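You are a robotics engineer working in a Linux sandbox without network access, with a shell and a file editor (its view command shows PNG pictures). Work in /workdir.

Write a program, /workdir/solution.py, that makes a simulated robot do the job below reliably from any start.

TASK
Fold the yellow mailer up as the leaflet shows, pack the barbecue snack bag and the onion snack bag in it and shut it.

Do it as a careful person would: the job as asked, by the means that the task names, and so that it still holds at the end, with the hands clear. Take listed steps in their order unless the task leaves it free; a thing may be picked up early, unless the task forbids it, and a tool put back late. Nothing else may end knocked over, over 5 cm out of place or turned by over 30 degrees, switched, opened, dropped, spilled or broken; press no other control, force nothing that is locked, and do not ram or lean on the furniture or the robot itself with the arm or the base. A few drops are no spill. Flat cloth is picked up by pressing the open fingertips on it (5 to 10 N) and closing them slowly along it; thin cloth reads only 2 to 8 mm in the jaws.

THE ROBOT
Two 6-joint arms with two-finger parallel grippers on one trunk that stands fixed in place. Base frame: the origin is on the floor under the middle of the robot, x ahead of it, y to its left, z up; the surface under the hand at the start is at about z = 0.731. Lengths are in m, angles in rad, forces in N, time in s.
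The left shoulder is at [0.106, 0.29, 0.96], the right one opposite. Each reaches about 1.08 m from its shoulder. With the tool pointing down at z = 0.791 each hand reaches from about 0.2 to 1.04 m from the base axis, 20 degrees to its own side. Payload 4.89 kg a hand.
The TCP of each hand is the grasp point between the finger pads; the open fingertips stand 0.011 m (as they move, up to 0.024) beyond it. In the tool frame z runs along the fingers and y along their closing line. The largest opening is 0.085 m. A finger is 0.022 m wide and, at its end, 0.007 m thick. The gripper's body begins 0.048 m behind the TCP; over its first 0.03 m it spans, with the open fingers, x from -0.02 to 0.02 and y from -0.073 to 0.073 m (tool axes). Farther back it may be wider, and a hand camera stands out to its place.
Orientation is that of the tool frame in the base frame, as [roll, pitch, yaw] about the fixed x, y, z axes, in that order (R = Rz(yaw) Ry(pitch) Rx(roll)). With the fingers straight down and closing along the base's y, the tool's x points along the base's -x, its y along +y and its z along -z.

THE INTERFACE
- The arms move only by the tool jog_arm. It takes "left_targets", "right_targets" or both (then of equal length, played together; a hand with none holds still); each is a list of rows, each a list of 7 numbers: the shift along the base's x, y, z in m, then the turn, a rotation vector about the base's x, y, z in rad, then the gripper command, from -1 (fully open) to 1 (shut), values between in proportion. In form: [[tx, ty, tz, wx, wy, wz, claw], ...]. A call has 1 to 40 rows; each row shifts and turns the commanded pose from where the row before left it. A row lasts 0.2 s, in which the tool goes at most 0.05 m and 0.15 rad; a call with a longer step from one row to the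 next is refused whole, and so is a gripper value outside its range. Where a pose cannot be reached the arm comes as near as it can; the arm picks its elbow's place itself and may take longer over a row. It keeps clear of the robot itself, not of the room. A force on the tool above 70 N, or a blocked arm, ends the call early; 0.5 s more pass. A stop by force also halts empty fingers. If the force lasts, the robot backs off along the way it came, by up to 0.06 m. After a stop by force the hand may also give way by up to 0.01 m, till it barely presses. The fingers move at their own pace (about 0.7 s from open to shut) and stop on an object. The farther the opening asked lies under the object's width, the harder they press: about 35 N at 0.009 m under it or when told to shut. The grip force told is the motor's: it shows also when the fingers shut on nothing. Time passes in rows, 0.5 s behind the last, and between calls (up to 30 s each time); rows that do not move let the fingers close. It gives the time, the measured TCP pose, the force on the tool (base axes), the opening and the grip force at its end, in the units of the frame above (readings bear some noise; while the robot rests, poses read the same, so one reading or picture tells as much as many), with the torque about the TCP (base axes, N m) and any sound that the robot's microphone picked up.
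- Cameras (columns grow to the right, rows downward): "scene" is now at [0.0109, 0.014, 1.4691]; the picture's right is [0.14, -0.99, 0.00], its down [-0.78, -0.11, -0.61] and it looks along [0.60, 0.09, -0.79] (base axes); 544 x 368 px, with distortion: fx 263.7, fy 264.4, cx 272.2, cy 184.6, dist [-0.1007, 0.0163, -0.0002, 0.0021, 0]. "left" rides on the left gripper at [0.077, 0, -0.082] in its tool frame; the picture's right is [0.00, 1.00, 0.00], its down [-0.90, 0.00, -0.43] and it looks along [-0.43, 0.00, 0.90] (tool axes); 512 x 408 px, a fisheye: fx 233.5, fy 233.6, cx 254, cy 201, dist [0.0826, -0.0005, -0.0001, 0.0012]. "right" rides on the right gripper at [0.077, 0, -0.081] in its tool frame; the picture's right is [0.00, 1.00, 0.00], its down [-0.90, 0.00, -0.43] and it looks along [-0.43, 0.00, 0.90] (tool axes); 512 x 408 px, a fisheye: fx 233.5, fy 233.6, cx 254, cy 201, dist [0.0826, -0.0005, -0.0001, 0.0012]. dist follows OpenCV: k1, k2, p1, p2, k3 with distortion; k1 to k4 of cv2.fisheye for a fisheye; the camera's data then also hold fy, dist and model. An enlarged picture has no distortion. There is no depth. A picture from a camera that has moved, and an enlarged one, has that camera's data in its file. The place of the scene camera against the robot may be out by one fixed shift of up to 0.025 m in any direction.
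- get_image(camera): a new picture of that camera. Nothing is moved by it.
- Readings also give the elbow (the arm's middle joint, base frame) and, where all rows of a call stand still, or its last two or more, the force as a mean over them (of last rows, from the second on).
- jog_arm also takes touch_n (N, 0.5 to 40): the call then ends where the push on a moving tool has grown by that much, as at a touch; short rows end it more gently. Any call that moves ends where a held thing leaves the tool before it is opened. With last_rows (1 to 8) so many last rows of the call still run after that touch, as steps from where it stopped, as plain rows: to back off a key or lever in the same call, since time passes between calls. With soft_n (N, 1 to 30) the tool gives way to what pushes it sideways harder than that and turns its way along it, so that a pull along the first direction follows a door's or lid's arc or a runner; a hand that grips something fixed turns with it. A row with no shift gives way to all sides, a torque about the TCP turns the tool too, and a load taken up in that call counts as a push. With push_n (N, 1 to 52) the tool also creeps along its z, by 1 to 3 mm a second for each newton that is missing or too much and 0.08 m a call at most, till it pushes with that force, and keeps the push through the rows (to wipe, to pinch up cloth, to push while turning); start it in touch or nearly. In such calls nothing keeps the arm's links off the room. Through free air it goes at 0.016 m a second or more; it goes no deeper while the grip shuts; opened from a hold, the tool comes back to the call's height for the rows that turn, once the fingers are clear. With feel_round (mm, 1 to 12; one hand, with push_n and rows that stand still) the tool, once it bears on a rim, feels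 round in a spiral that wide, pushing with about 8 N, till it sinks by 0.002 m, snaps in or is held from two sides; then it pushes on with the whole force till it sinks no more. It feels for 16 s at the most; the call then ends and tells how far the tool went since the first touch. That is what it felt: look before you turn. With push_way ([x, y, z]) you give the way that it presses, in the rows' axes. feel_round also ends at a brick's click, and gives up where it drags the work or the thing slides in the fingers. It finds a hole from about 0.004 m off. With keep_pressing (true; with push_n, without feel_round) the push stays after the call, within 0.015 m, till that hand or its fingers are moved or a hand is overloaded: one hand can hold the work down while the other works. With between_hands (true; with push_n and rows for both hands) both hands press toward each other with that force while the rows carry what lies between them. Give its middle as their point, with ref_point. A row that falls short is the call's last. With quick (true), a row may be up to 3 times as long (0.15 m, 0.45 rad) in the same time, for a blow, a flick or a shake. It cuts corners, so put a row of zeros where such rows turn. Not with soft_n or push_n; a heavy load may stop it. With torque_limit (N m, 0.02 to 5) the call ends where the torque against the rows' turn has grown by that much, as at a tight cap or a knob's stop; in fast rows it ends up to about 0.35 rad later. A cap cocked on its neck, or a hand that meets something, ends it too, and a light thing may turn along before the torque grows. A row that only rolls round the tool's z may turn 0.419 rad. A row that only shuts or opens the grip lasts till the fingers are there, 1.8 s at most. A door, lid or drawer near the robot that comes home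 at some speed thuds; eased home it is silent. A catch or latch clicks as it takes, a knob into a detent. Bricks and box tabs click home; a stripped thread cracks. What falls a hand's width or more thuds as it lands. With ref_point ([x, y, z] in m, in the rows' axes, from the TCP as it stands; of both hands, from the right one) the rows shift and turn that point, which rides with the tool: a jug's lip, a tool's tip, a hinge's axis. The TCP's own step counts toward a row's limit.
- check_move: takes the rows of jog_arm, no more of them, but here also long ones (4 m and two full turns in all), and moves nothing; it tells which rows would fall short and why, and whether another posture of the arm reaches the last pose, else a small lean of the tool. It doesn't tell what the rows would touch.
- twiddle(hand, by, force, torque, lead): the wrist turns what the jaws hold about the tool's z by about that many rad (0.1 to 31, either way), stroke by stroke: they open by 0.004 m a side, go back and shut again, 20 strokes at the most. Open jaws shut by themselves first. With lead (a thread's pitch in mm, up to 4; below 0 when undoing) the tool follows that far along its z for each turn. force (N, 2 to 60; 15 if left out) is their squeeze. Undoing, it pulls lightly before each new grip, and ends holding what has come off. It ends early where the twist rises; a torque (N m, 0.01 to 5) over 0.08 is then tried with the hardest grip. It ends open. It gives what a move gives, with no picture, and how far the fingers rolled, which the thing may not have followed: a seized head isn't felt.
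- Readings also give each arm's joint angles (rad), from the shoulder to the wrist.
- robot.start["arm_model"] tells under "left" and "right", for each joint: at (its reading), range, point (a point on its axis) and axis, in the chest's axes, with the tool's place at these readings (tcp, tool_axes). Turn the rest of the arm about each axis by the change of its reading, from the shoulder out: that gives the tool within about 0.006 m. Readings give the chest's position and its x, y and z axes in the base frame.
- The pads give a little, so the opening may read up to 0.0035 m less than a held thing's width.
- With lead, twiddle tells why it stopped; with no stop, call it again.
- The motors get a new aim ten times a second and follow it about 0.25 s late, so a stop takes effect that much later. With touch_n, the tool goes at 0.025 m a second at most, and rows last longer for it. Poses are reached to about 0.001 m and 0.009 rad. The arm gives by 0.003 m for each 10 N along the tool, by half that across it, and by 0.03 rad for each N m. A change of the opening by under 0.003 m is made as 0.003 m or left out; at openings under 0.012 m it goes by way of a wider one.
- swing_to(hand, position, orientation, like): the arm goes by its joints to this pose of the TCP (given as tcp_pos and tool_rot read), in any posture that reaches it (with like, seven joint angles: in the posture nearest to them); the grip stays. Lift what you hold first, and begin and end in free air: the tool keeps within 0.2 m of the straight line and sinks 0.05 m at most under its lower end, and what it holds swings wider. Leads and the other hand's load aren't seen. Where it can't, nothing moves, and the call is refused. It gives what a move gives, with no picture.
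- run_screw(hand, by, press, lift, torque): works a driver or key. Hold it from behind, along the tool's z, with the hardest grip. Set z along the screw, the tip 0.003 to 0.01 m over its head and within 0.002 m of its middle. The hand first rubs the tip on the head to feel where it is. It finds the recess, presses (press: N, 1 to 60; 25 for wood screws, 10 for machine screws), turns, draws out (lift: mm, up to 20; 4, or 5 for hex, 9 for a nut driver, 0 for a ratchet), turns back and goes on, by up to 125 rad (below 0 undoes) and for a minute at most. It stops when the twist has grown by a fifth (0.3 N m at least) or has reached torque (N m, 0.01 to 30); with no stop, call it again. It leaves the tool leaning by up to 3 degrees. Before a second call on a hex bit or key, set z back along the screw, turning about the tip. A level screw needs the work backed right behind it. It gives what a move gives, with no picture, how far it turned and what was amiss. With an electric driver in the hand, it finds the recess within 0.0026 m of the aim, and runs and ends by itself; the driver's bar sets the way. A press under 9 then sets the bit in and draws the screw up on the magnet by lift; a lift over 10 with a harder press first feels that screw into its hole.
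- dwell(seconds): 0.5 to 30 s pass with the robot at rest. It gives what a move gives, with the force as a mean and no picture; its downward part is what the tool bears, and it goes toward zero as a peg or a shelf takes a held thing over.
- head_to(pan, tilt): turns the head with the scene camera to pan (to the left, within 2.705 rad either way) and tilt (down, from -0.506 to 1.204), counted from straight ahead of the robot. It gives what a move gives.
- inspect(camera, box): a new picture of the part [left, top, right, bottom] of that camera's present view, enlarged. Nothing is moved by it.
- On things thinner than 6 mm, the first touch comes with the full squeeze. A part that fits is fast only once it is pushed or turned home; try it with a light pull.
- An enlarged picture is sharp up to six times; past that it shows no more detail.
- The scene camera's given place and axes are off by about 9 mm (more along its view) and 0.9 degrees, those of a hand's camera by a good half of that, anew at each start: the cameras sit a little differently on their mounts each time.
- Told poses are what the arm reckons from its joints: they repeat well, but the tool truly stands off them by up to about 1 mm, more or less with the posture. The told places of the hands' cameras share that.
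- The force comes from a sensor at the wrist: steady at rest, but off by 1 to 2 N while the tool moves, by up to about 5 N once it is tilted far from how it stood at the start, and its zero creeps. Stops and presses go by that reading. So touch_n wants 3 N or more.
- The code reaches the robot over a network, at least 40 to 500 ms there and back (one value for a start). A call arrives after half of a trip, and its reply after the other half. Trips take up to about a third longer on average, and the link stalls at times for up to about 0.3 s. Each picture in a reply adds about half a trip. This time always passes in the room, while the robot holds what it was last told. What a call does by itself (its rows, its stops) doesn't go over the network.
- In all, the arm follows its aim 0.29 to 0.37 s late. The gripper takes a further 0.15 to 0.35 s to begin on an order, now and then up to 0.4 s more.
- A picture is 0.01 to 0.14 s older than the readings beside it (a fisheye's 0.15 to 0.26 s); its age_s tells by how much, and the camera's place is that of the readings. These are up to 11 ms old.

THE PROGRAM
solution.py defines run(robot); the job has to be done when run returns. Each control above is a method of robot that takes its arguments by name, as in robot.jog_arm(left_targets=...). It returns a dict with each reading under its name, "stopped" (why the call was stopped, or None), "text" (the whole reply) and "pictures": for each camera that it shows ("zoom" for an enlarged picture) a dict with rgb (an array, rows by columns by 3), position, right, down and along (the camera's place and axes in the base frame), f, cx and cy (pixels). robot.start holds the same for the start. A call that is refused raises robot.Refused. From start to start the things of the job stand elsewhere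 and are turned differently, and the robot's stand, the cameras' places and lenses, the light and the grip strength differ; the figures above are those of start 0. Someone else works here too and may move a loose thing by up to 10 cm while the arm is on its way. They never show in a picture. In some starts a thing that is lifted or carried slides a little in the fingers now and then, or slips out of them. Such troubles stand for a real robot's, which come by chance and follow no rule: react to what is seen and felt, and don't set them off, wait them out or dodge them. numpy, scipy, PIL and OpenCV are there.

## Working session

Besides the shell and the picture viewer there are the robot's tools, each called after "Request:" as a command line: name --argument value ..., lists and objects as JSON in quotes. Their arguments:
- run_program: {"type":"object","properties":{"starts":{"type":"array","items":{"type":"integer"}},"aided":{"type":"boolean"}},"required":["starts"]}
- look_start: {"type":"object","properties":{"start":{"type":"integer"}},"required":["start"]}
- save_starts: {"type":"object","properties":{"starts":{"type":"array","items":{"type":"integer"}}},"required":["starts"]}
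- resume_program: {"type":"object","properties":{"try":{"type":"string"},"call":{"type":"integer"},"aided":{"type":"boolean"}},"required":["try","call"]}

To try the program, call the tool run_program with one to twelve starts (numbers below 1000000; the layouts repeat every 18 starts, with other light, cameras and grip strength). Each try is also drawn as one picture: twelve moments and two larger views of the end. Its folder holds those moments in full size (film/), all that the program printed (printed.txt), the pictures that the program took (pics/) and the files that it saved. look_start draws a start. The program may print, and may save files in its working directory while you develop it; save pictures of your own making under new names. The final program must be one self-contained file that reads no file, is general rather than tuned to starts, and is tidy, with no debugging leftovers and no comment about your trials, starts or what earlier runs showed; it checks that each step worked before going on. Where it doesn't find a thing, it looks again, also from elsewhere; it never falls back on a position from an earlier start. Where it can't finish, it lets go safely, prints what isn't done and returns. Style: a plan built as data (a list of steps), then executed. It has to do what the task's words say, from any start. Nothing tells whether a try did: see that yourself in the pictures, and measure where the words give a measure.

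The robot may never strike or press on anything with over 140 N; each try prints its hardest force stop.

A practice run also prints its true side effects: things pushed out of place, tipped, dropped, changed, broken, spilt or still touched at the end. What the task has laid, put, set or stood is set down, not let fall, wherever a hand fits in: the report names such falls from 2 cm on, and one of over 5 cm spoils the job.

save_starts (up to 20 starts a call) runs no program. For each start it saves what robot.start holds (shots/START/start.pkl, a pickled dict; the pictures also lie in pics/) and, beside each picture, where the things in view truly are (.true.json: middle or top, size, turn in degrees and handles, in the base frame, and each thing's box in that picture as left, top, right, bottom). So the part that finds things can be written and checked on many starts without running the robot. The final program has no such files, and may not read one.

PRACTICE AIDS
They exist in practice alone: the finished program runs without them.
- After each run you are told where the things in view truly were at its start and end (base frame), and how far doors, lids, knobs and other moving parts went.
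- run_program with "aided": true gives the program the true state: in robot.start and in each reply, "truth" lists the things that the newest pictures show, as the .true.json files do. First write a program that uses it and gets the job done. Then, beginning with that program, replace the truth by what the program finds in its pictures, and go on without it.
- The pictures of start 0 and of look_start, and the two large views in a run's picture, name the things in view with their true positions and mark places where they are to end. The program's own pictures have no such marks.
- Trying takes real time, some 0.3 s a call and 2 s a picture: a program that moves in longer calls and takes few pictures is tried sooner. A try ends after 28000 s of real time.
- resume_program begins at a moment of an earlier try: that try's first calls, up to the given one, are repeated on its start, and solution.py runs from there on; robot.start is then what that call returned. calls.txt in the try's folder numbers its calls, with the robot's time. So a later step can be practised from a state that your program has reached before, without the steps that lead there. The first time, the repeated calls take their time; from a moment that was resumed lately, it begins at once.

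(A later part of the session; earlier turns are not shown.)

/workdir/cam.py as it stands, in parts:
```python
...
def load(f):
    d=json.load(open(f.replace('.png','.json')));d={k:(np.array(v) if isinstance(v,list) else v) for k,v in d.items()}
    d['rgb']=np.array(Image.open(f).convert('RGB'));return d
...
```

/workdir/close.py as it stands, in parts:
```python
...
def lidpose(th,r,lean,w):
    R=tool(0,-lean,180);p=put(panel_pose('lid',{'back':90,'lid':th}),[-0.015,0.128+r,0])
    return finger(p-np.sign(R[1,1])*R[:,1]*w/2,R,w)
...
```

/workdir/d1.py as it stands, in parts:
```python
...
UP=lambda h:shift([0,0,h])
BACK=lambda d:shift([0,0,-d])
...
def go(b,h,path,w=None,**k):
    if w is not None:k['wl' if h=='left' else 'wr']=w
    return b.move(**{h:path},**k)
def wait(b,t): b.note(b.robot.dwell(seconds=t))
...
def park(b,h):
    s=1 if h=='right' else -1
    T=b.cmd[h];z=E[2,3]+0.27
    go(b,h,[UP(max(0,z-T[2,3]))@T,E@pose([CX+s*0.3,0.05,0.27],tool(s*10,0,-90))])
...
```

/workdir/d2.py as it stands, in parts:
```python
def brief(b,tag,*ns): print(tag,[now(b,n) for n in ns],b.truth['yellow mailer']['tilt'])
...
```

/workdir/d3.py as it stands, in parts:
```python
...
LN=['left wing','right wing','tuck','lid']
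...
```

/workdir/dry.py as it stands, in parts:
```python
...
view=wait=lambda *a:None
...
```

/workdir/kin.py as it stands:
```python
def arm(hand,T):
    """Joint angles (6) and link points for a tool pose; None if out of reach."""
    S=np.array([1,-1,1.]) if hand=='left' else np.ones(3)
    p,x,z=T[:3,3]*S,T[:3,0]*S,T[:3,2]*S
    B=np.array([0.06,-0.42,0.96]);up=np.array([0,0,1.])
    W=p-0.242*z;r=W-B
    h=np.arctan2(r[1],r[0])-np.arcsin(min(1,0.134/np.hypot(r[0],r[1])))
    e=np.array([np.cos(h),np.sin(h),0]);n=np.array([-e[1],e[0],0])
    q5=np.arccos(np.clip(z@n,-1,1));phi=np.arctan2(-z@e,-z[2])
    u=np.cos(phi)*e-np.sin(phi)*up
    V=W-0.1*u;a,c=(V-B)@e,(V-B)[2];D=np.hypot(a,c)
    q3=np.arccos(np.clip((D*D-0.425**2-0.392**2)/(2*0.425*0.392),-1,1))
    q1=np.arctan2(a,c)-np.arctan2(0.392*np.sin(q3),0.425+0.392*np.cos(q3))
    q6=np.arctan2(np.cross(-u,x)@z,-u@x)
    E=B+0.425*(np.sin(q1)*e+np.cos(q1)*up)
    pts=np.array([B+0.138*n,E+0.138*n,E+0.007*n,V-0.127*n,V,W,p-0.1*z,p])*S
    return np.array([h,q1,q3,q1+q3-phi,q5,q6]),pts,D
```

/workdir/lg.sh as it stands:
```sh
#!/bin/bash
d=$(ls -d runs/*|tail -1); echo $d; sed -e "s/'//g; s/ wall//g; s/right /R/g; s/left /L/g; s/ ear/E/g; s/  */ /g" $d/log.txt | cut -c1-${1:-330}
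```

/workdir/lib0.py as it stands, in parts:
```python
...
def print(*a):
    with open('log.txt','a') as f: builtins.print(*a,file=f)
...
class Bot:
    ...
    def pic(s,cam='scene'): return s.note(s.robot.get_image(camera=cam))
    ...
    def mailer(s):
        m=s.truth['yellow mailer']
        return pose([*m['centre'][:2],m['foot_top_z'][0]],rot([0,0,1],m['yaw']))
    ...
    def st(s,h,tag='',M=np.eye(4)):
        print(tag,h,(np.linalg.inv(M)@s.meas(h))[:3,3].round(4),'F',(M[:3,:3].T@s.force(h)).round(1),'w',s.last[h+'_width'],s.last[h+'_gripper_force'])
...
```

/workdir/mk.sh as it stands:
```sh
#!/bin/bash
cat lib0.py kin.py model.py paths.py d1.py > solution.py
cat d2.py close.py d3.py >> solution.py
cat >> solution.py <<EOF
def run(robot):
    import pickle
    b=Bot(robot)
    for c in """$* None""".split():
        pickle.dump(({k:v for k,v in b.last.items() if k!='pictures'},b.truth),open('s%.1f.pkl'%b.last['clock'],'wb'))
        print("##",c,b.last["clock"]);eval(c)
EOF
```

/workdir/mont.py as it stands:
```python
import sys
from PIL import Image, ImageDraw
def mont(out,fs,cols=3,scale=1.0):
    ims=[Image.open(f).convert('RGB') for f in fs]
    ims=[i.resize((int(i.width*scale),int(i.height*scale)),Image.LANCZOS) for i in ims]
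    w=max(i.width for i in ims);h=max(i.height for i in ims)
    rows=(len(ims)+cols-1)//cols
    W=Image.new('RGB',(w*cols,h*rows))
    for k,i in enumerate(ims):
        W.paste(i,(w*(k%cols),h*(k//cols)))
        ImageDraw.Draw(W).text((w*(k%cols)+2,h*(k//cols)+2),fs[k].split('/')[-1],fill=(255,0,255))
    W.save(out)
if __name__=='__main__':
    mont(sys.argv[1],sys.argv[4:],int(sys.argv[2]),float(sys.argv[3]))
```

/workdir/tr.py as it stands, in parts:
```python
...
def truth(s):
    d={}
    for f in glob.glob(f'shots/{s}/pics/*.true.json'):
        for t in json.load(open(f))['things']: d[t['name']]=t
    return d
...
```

Request:
resume_program --try "039_start13" --call 194 --aided true

```text
start 13: the program ran to its end; ended at 460 s after 34 calls; force stops 0; side effects: order lid is still touched; order flap is still touched; order right side is still touched; order right roll is still touched; picture: runs/040_start13/film.png
truly, at the start (base frame, m): yellow mailer middle [0.649, 0.031, 0.727], turned -105.0 degrees; barbecue snack bag middle [0.675, -0.269, 0.793], turned 85.0 degrees; yellow mailer inside top [0.653, 0.03, 0.728], turned -105.0 degrees; onion snack bag middle [0.609, -0.263, 0.793], turned 85.0 degrees; bag spout middle [0.771, -0.448, 0.759], turned -96.0 degrees; yellow mailer left front ear middle [0.589, 0.158, 0.727], turned to -0.0 degrees (shut 90.0, open 0.0); yellow mailer front wall middle [0.561, 0.054, 0.727], turned to 0.0 degrees (shut 90.0, open 0.0); wooden bag holder middle [0.642, -0.266, 0.75], turned 85.0 degrees; spacer sleeve middle [0.818, -0.523, 0.794], turned -96.0 degrees; yellow mailer left outer wall middle [0.68, 0.149, 0.727], turned to -0.0 degrees (shut 90.0, open 0.0); yellow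 mailer left wall top middle [0.689, 0.186, 0.727], turned to 0.0 degrees (shut 90.0, open 0.0); yellow mailer left inner wall middle [0.699, 0.222, 0.727], turned to 0.0 degrees (shut 90.0, open 0.0); yellow mailer right front ear middle [0.535, -0.051, 0.727], turned to -0.0 degrees (shut 90.0, open 0.0); yellow mailer left back ear middle [0.764, 0.113, 0.727], turned to 0.0 degrees (shut 90.0, open 0.0); yellow mailer right inner wall middle [0.599, -0.161, 0.727], turned to 0.0 degrees (shut 90.0, open 0.0); yellow mailer back wall middle [0.738, 0.008, 0.727], turned to -0.0 degrees (shut 90.0, open 0.0)
truly, at the end (base frame, m): yellow mailer middle [0.629, 0.207, 0.727], turned -95.0 degrees; barbecue snack bag middle [0.626, 0.231, 0.755], turned -2.0 degrees; yellow mailer inside top [0.633, 0.207, 0.728], turned -95.0 degrees; onion snack bag middle [0.626, 0.178, 0.741], turned -2.0 degrees; yellow mailer right lid wing middle [0.617, 0.13, 0.803], turned to 89.0 degrees (shut 90.0, open 0.0); yellow mailer right wall top middle [0.622, 0.124, 0.8], turned to 89.2 degrees (shut 90.0, open 0.0); yellow mailer tuck flap middle [0.587, 0.21, 0.821], turned to 115.6 degrees (shut 90.0, open 0.0); yellow mailer lid middle [0.637, 0.206, 0.827], turned to 60.1 degrees (shut 90.0, open 0.0); yellow mailer right outer wall middle [0.622, 0.122, 0.764], turned to 90.2 degrees (shut 90.0, open 0.0); yellow mailer right inner wall middle [0.622, 0.127, 0.764], turned to 90.2 degrees (shut 90.0, open 0.0); yellow mailer right front ear middle [0.591, 0.126, 0.762], turned to 89.7 degrees (shut 90.0, open 0.0); yellow mailer left lid wing middle [0.629, 0.283, 0.803], turned to 93.1 degrees (shut 90.0, open 0.0); yellow mailer left wall top middle [0.636, 0.29, 0.8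], turned to 89.3 degrees (shut 90.0, open 0.0); yellow mailer front wall middle [0.573, 0.212, 0.763], turned to 89.5 degrees (shut 90.0, open 0.0); yellow mailer left inner wall middle [0.635, 0.288, 0.764], turned to 90.1 degrees (shut 90.0, open 0.0); yellow mailer left front ear middle [0.604, 0.293, 0.762], turned to 89.5 degrees (shut 90.0, open 0.0)
truly, parts that move: yellow mailer left front ear turns from 90 (shut) to 0 (open) degrees: -0 at the start, -0 to 89.5 on the way, 89.5 at the end; yellow mailer front wall turns from 90 (shut) to 0 (open) degrees: 0 at the start, 0 to 89.5 on the way, 89.5 at the end; yellow mailer left outer wall turns from 90 (shut) to 0 (open) degrees: -0 at the start, -0 to 89.6 on the way, 89.6 at the end; yellow mailer left wall top turns from 90 (shut) to 0 (open) degrees: 0 at the start, 0 to 89.3 on the way, 89.3 at the end; yellow mailer left inner wall turns from 90 (shut) to 0 (open) degrees: 0 at the start, 0 to 90.2 on the way, 90.1 at the end; yellow mailer right front ear turns from 90 (shut) to 0 (open) degrees: -0 at the start, -0 to 89.7 on the way, 89.7 at the end; yellow mailer left back ear turns from 90 (shut) to 0 (open) degrees: 0 at the start, 0 to 89.5 on the way, 89.5 at the end; yellow mailer right inner wall turns from 90 (shut) to 0 (open) degrees: 0 at the start, 0 to 90.2 on the way, 90.2 at the end
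```

```bash
cd /workdir && ./lg.sh; python3 mont.py pics/m.png 3 0.7 runs/040_start13/pics/*_zoom.png
```

```text
runs/040_start13
## holdflap(b) 409.6
flap held R[0.045 0.008 0.2038] F [ 1.3 -0.9 -1.2] w 0.002 14.8
view t=421.5 [0.627, 0.207, 0.728] -95.0 0 {tuck flap: 66.5, Rlid wing: 88.7, lid: 0.7, Rtop: 89.2, Rinner: 90.2, Router: 89.6, RfrontE: 89.5, back: 89.7, Ltop: 89.3, front: 89.4, Linner: 90.2}
## wing(b,-1,WING2) 421.5
wing [158.7, 88.6, 65.9, 1.2] 0
 L[-0.0493 0.0168 0.1417] F [ 0.9 -2.5 -2. ] w 0.0 17.1
view t=438.7 [0.629, 0.207, 0.728] -95.0 0 {tuck flap: 65.7, Rlid wing: 88.6, lid: 1.3, Rtop: 89.2, Llid wing: 93.2, Rinner: 90.2, Router: 89.6, Ltop: 89.3, RfrontE: 89.5, back: 89.8, front: 89.4, Louter: 89.6}
rest [93.2, 88.6, 65.7, 1.3] 0
## pintop(b) 438.7
pin R[ 0.1024 -0.0118 0.0895] F [ 0.8 -0.3 10.4] w 0.0403 0.8
## shut(b) 446.4
view t=452.1 [0.629, 0.207, 0.727] -95.0 0 {tuck flap: 115.8, Rtop: 89.2, Router: 90.1, Rinner: 90.2, RfrontE: 89.6, Rlid wing: 88.6, lid: 3.8, Llid wing: 93.2, front: 89.4, Ltop: 89.3, back: 89.8, LbackE: 89.5}
0 [93.2, 88.6, 115.8, 3.8] 0
 L[-0.0157 0.0349 0.1837] F [-0.1 -0.9 1.6] w 0.0459 0.2
view t=454.1 [0.629, 0.207, 0.727] -95.0 0 {tuck flap: 116.7, Rtop: 89.2, Rlid wing: 88.6, lid: 16.5, Router: 90.1, Rinner: 90.2, RfrontE: 89.7, Llid wing: 93.2, Ltop: 89.3, front: 89.4, back: 91.1, Linner: 90.2}
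20 [93.2, 88.6, 116.7, 16.5] 0
 L[-0.0159 0.0057 0.1662] F [0.4 0.3 1.6] w 0.0468 1.1
view t=456.1 [0.629, 0.207, 0.727] -95.0 0 {tuck flap: 116.3, Rtop: 89.2, Rlid wing: 88.6, lid: 31.3, Router: 90.1, Rinner: 90.2, RfrontE: 89.7, Llid wing: 93.1, Ltop: 89.3, front: 89.5, Linner: 90.2, back: 91.1}
35 [93.1, 88.6, 116.3, 31.3] 0
 L[-0.016 -0.0103 0.1499] F [ 0.4 -1.1 2.1] w 0.0468 1.3
view t=458.3 [0.629, 0.207, 0.727] -95.0 0 {Rlid wing: 88.9, tuck flap: 116.8, Rtop: 89.2, lid: 46.2, Router: 90.1, Rinner: 90.2, RfrontE: 89.7, Llid wing: 93.1, Ltop: 89.3, front: 89.5, Linner: 90.1, LfrontE: 89.5}
50 [93.1, 88.9, 116.8, 46.2] 0
 L[-0.0164 -0.0208 0.1321] F [ 0.5 -1.5 3.1] w 0.0468 1.9
view t=460.2 [0.629, 0.207, 0.727] -95.0 0 {Rlid wing: 89.0, Rtop: 89.2, tuck flap: 115.6, lid: 60.1, Router: 90.2, Rinner: 90.2, RfrontE: 89.7, Llid wing: 93.1, Ltop: 89.3, front: 89.5, Linner: 90.1, LfrontE: 89.5}
62 [93.1, 89.0, 115.6, 60.1] 0
 L[-0.0166 -0.0271 0.1174] F [ 0.9 -2.6 3. ] w 0.0468 1.7
## None 460.2
```

View /workdir/pics/m.png

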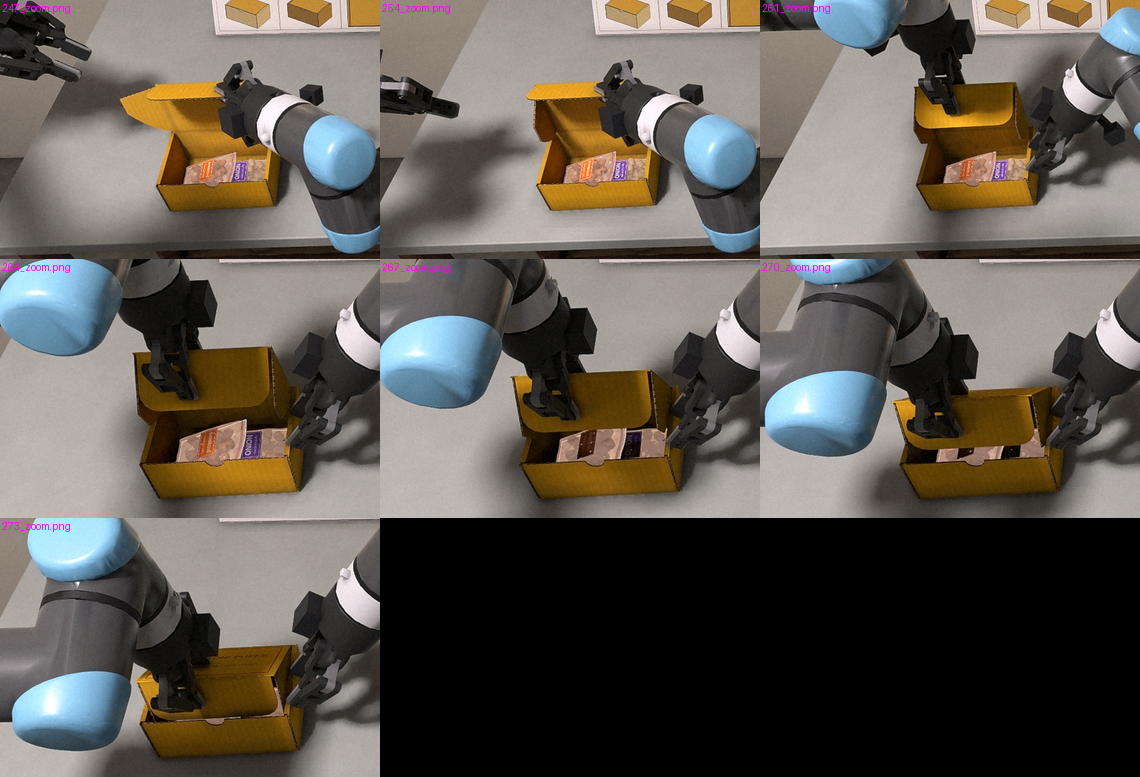

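```bash
cd /workdir && cat >> d3.py <<'EOF'
def home(b):
    M=b.mailer();h='left';b.w[h]=0.046;b.w['right']=0.04
    ks=np.linspace((62,0.063,16.7,0.046),(66,0.063,14,0.075),7)
    go(b,h,[M@lidpose(*k) for k in ks],ks[:,3],v=0.05);view(b,0.15);brief(b,66,*LN);b.st(h,'',M)
    for k in((75,0.065,8,0.075),(83,0.067,3,0.075),(88,0.068,0,0.075),(91,0.068,0,0.075)):
        go(b,h,M@lidpose(*k),v=0.025,hold=2);b.pic();brief(b,k[0],*LN);b.st(h,'',M)
    wait(b,3);go(b,h,UP(0.08)@b.cmd[h],v=0.05);go(b,'right',b.cmd['right']@BACK(0.08));park(b,'left');park(b,'right');view(b,0.15);wait(b,10);view(b,0.12)
EOF
./mk.sh 'home(b)'; python3 dry.py runs/040_start13/s460.2.pkl; tail -2 runs/040_start13/calls.txt
```

```text
dry run done
227 460.3 s get_image
228 460.4 s inspect
```

Request:
resume_program --try "040_start13" --call 228 --aided true

```text
start 13: the program ran to its end; ended at 496 s after 21 calls; force stops 0; side effects: none; picture: runs/041_start13/film.png
truly, at the start (base frame, m): yellow mailer middle [0.649, 0.031, 0.727], turned -105.0 degrees; barbecue snack bag middle [0.675, -0.269, 0.793], turned 85.0 degrees; yellow mailer inside top [0.653, 0.03, 0.728], turned -105.0 degrees; onion snack bag middle [0.609, -0.263, 0.793], turned 85.0 degrees; bag spout middle [0.771, -0.448, 0.759], turned -96.0 degrees; yellow mailer left front ear middle [0.589, 0.158, 0.727], turned to -0.0 degrees (shut 90.0, open 0.0); yellow mailer front wall middle [0.561, 0.054, 0.727], turned to 0.0 degrees (shut 90.0, open 0.0); wooden bag holder middle [0.642, -0.266, 0.75], turned 85.0 degrees; spacer sleeve middle [0.818, -0.523, 0.794], turned -96.0 degrees; yellow mailer left outer wall middle [0.68, 0.149, 0.727], turned to -0.0 degrees (shut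 90.0, open 0.0); yellow mailer left wall top middle [0.689, 0.186, 0.727], turned to 0.0 degrees (shut 90.0, open 0.0); yellow mailer left inner wall middle [0.699, 0.222, 0.727], turned to 0.0 degrees (shut 90.0, open 0.0); yellow mailer right front ear middle [0.535, -0.051, 0.727], turned to -0.0 degrees (shut 90.0, open 0.0); yellow mailer left back ear middle [0.764, 0.113, 0.727], turned to 0.0 degrees (shut 90.0, open 0.0); yellow mailer right inner wall middle [0.599, -0.161, 0.727], turned to 0.0 degrees (shut 90.0, open 0.0); yellow mailer back wall middle [0.738, 0.008, 0.727], turned to -0.0 degrees (shut 90.0, open 0.0)
truly, at the end (base frame, m): yellow mailer middle [0.628, 0.208, 0.727], turned -94.0 degrees; barbecue snack bag middle [0.625, 0.233, 0.754], turned -2.0 degrees; onion snack bag middle [0.626, 0.181, 0.741], turned -2.0 degrees; yellow mailer left wall top middle [0.634, 0.291, 0.8], turned to 89.3 degrees (shut 90.0, open 0.0); yellow mailer left front ear middle [0.603, 0.293, 0.762], turned to 89.5 degrees (shut 90.0, open 0.0); yellow mailer left lid wing middle [0.634, 0.284, 0.77], turned to 92.5 degrees (shut 90.0, open 0.0); yellow mailer left outer wall middle [0.634, 0.293, 0.764], turned to 89.6 degrees (shut 90.0, open 0.0); yellow mailer left inner wall middle [0.634, 0.288, 0.764], turned to 90.1 degrees (shut 90.0, open 0.0); wooden bag holder middle [0.617, -0.261, 0.75], turned 71.0 degrees; yellow mailer lid middle [0.628, 0.208, 0.798], turned to 91.0 degrees (shut 90.0, open 0.0); yellow mailer front wall middle [0.572, 0.212, 0.763], turned to 89.3 degrees (shut 90.0, open 0.0); yellow mailer tuck flap middle [0.574, 0.211, 0.763], turned to 88.7 degrees (shut 90.0, open 0.0); yellow mailer back wall middle [0.683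, 0.204, 0.764], turned to 91.1 degrees (shut 90.0, open 0.0); yellow mailer right wall top middle [0.622, 0.124, 0.8], turned to 89.2 degrees (shut 90.0, open 0.0); yellow mailer right lid wing middle [0.623, 0.13, 0.77], turned to 89.2 degrees (shut 90.0, open 0.0); yellow mailer right front ear middle [0.591, 0.126, 0.762], turned to 89.5 degrees (shut 90.0, open 0.0)
truly, parts that move: yellow mailer left front ear turns from 90 (shut) to 0 (open) degrees: -0 at the start, -0 to 89.5 on the way, 89.5 at the end; yellow mailer front wall turns from 90 (shut) to 0 (open) degrees: 0 at the start, 0 to 89.5 on the way, 89.3 at the end; yellow mailer left outer wall turns from 90 (shut) to 0 (open) degrees: -0 at the start, -0 to 89.6 on the way, 89.6 at the end; yellow mailer left wall top turns from 90 (shut) to 0 (open) degrees: 0 at the start, 0 to 89.3 on the way, 89.3 at the end; yellow mailer left inner wall turns from 90 (shut) to 0 (open) degrees: 0 at the start, 0 to 90.2 on the way, 90.1 at the end; yellow mailer right front ear turns from 90 (shut) to 0 (open) degrees: -0 at the start, -0 to 89.9 on the way, 89.5 at the end; yellow mailer left back ear turns from 90 (shut) to 0 (open) degrees: 0 at the start, 0 to 0 on the way, 0 at the end; yellow mailer right inner wall turns from 90 (shut) to 0 (open) degrees: 0 at the start, 0 to 90.2 on the way, 90.2 at the end
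```

```bash
cd /workdir && ./lg.sh; python3 mont.py pics/m.png 3 0.7 runs/041_start13/pics/*_zoom.png
```

```text
runs/041_start13
## home(b) 460.4
view t=462.6 [0.628, 0.207, 0.728] -94.0 0 {tuck flap: 106.6, Rtop: 89.2, Rlid wing: 89.1, lid: 62.6, Router: 90.2, Rinner: 90.2, RfrontE: 89.7, front: 89.1, Llid wing: 93.1, Ltop: 89.3, LfrontE: 89.5, Linner: 90.1}
66 [93.1, 89.1, 106.6, 62.6] 0
 L[-0.0148 -0.0398 0.104 ] F [0.3 1.2 0.6] w 0.0759 1.7
75 [93.1, 89.2, 102.8, 72.8] 0
 L[-0.0149 -0.0452 0.0992] F [-0.2 0.3 0.3] w 0.0756 0.9
83 [93.0, 89.2, 96.8, 82.0] 0
 L[-0.0142 -0.048 0.0936] F [ 0.3 -1.2 1.4] w 0.0753 0.0
88 [92.7, 89.3, 92.1, 87.6] 0
 L[-0.014 -0.0484 0.09 ] F [0.2 0.7 1.3] w 0.0756 0.8
91 [92.5, 89.3, 88.7, 91.0] 0
 L[-0.0141 -0.0484 0.0863] F [-0.1 0.2 0.9] w 0.0756 0.0
view t=484.9 [0.628, 0.208, 0.727] -94.0 0 {Ltop: 89.3, LfrontE: 89.5, Llid wing: 92.5, Louter: 89.6, Linner: 90.1, lid: 91.0, front: 89.3, tuck flap: 88.7, back: 91.1, Rtop: 89.2, Rlid wing: 89.2}
view t=495.7 [0.628, 0.208, 0.727] -94.0 0 {Ltop: 89.3, LfrontE: 89.5, Llid wing: 92.5, Louter: 89.6, Linner: 90.1, lid: 91.0, front: 89.3, tuck flap: 88.7, back: 91.1, Rtop: 89.2, Rlid wing: 89.2}
## None 495.7
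```

View /workdir/pics/m.png

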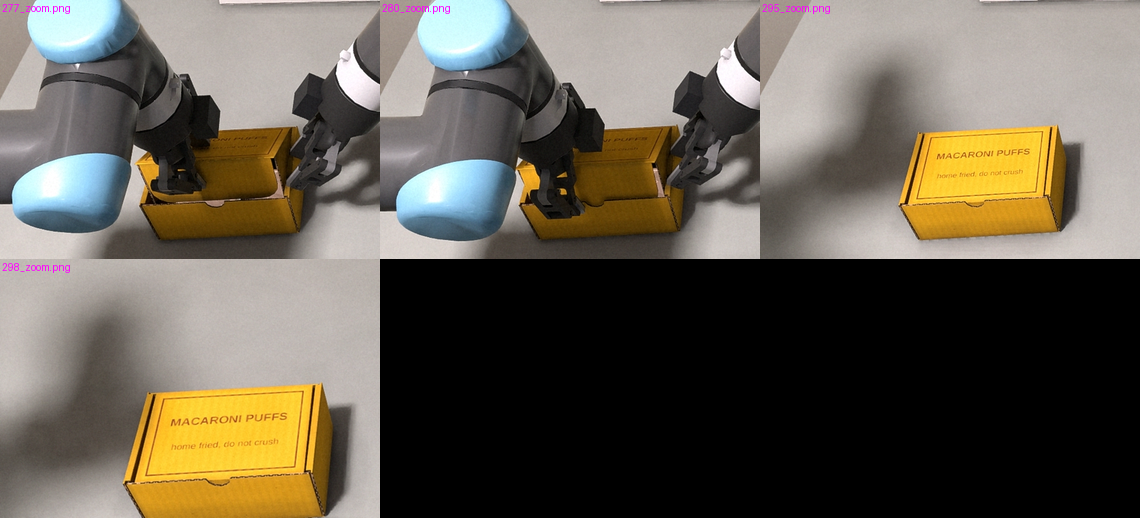

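```bash
cd /workdir && cat cam.py tr.py mont.py; ls shots/0 shots/0/pics; cat shots/0/pics/000_scene.json; echo; cat runs/041_start13/pics/298_zoom.json; echo; python3 mont.py pics/m.png 3 0.9 $(for i in 0 1 2 3 4 5 6 7 8; do echo shots/$i/pics/000_scene.png; done)
```

```text
import numpy as np, json, cv2
from PIL import Image
def load(f):
    d=json.load(open(f.replace('.png','.json')));d={k:(np.array(v) if isinstance(v,list) else v) for k,v in d.items()}
    d['rgb']=np.array(Image.open(f).convert('RGB'));return d
def project(pic,P):
    d=np.asarray(P,float)-pic['position']
    x,y,z=d@pic['right'],d@pic['down'],d@pic['along']
    k=pic.get('dist');m=pic.get('model')
    if m=='fisheye':
        r=np.hypot(x,y)+1e-12;t=np.arctan2(r,z)
        s=t*(1+k[0]*t**2+k[1]*t**4+k[2]*t**6+k[3]*t**8)/r;x,y=x*s,y*s
    else:
        x,y=x/z,y/z
        if m=='radial':
            r2=x*x+y*y;s=1+k[0]*r2+k[1]*r2**2+k[4]*r2**3
            x,y=x*s+2*k[2]*x*y+k[3]*(r2+2*x*x),y*s+k[2]*(r2+2*y*y)+2*k[3]*x*y
    return np.stack([pic['cx']+pic['f']*x,pic['cy']+pic.get('fy',pic['f'])*y],-1)
def rectify(pic,M,x0,x1,y0,y1,res=0.0005,z=0.0):
    X,Y=np.meshgrid(np.arange(x0,x1,res),np.arange(y1,y0,-res))
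    P=np.stack([X,Y,X*0+z],-1)@M[:3,:3].T+M[:3,3]
    uv=project(pic,P).astype(np.float32)
    return cv2.remap(pic['rgb'],uv[...,0],uv[...,1],cv2.INTER_CUBIC)
import json,glob,sys
def truth(s):
    d={}
    for f in glob.glob(f'shots/{s}/pics/*.true.json'):
        for t in json.load(open(f))['things']: d[t['name']]=t
    return d
if __name__=='__main__':
    for s in range(18):
        d=truth(s)
        print(s)
        for n,t in d.items():
            if 'moves' not in t or s==1: print('   ',n,{k:v for k,v in t.items() if k not in('name','box')})
import sys
from PIL import Image, ImageDraw
def mont(out,fs,cols=3,scale=1.0):
    ims=[Image.open(f).convert('RGB') for f in fs]
    ims=[i.resize((int(i.width*scale),int(i.height*scale)),Image.LANCZOS) for i in ims]
    w=max(i.width for i in ims);h=max(i.height for i in ims)
    rows=(len(ims)+cols-1)//cols
    W=Image.new('RGB',(w*cols,h*rows))
    for k,i in enumerate(ims):
        W.paste(i,(w*(k%cols),h*(k//cols)))
        ImageDraw.Draw(W).text((w*(k%cols)+2,h*(k//cols)+2),fs[k].split('/')[-1],fill=(255,0,255))
    W.save(out)
if __name__=='__main__':
    mont(sys.argv[1],sys.argv[4:],int(sys.argv[2]),float(sys.argv[3]))
shots/0:
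pics
start.pkl

shots/0/pics:
000_left.json
000_left.png
000_left.true.json
000_right.json
000_right.png
000_right.true.json
000_scene.json
000_scene.png
000_scene.true.json
{"position": [0.0109, 0.014, 1.4691], "right": [0.1422, -0.9898, 0.0], "down": [-0.7835, -0.1126, -0.6111], "along": [0.6049, 0.0869, -0.7915], "f": 263.7, "cx": 272.2, "cy": 184.6, "fy": 264.4, "dist": [-0.1007, 0.0163, -0.0002, 0.0021, 0], "model": "radial", "age_s": 0.036}
{"position": [0.0162, -0.0149, 1.4756], "right": [-0.1443, -0.9895, 0.0], "down": [-0.7423, 0.1083, -0.6613], "along": [0.6543, -0.0954, -0.7502], "f": 1331.4, "cx": 748.6, "cy": 191.7, "age_s": 0.033}
```

View /workdir/pics/m.png

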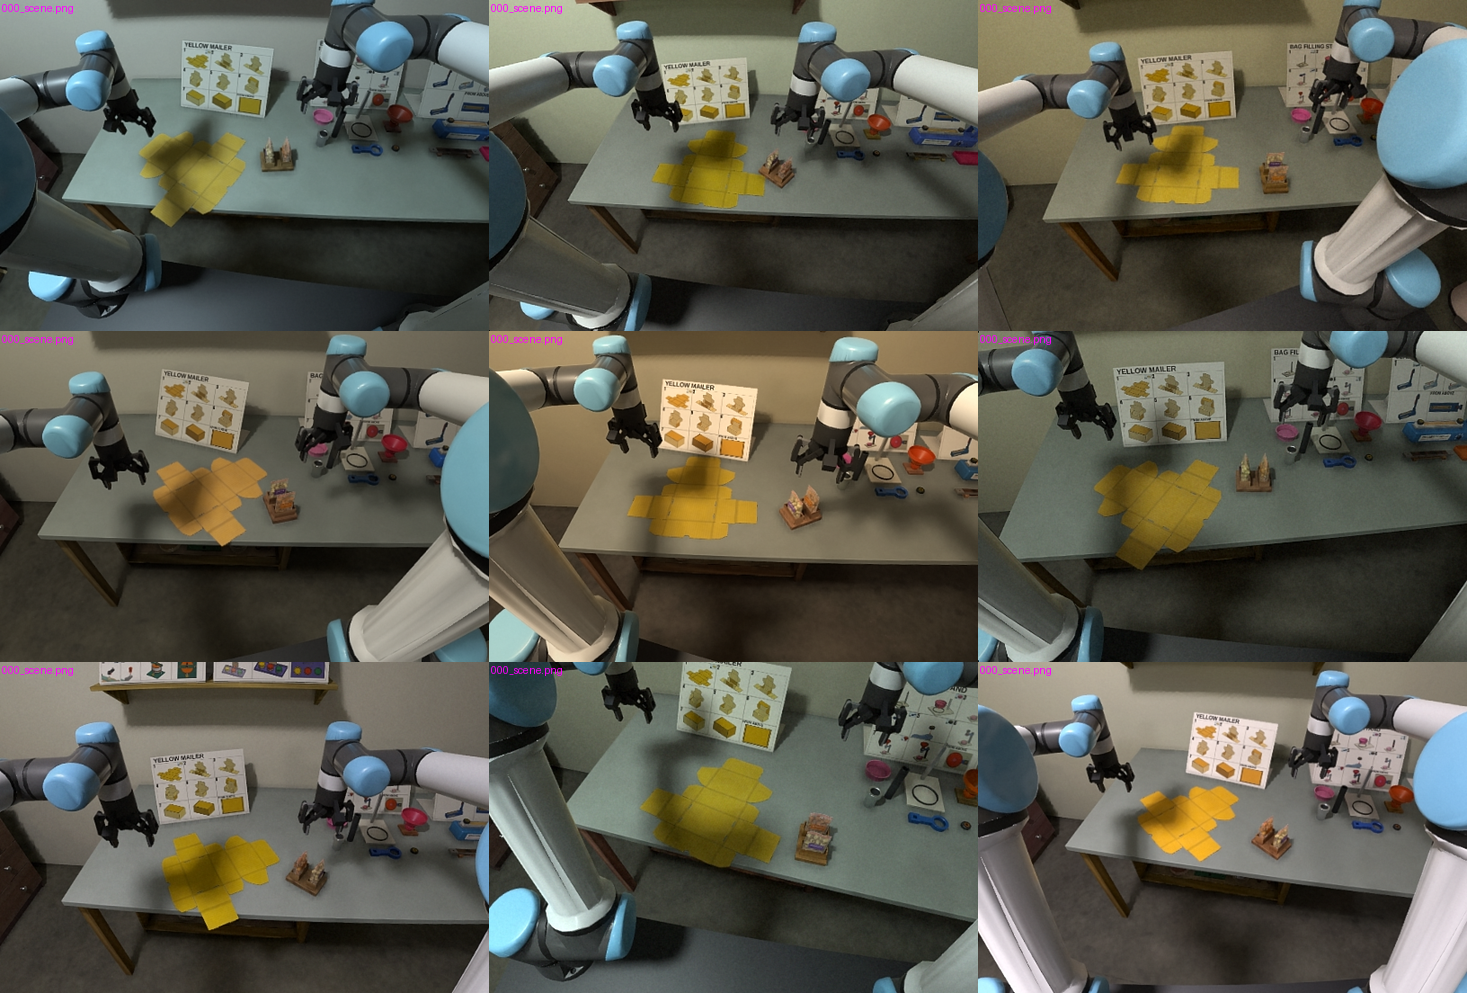

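```bash
cd /workdir && cat > l1.py <<'EOF'
from cam import *;from tr import truth
import pickle
from scipy.ndimage import map_coordinates,gaussian_filter
tp=pickle.load(open('truepose.pkl','rb'));print(type(tp),tp[0] if 0 in tp or isinstance(tp,list) else list(tp.items())[0])
names={}
for s in range(18):
    for n,t in truth(s).items():
        if 'mailer' not in n: names.setdefault(n,[]).append(s)
print({n:len(v) for n,v in names.items()})
for n,t in truth(1).items():
    if 'mailer' not in n: print(n,t.get('centre'),t.get('size'),t.get('yaw'))
EOF
python3 l1.py
```

```text
<class 'dict'> (array([0.51931761, 0.26022269]), np.float64(-0.4361700173181462))
{'barbecue snack bag': 18, 'onion snack bag': 18, 'wooden bag holder': 18, 'bag spout': 13, 'spacer sleeve': 8, 'spill dish': 1}
barbecue snack bag [0.612, -0.114, 0.806] [0.064, 0.026, 0.098] -38.0
onion snack bag [0.652, -0.062, 0.806] [0.064, 0.026, 0.098] -37.0
wooden bag holder [0.631, -0.088, 0.763] [0.09, 0.124, 0.048] -38.0
```

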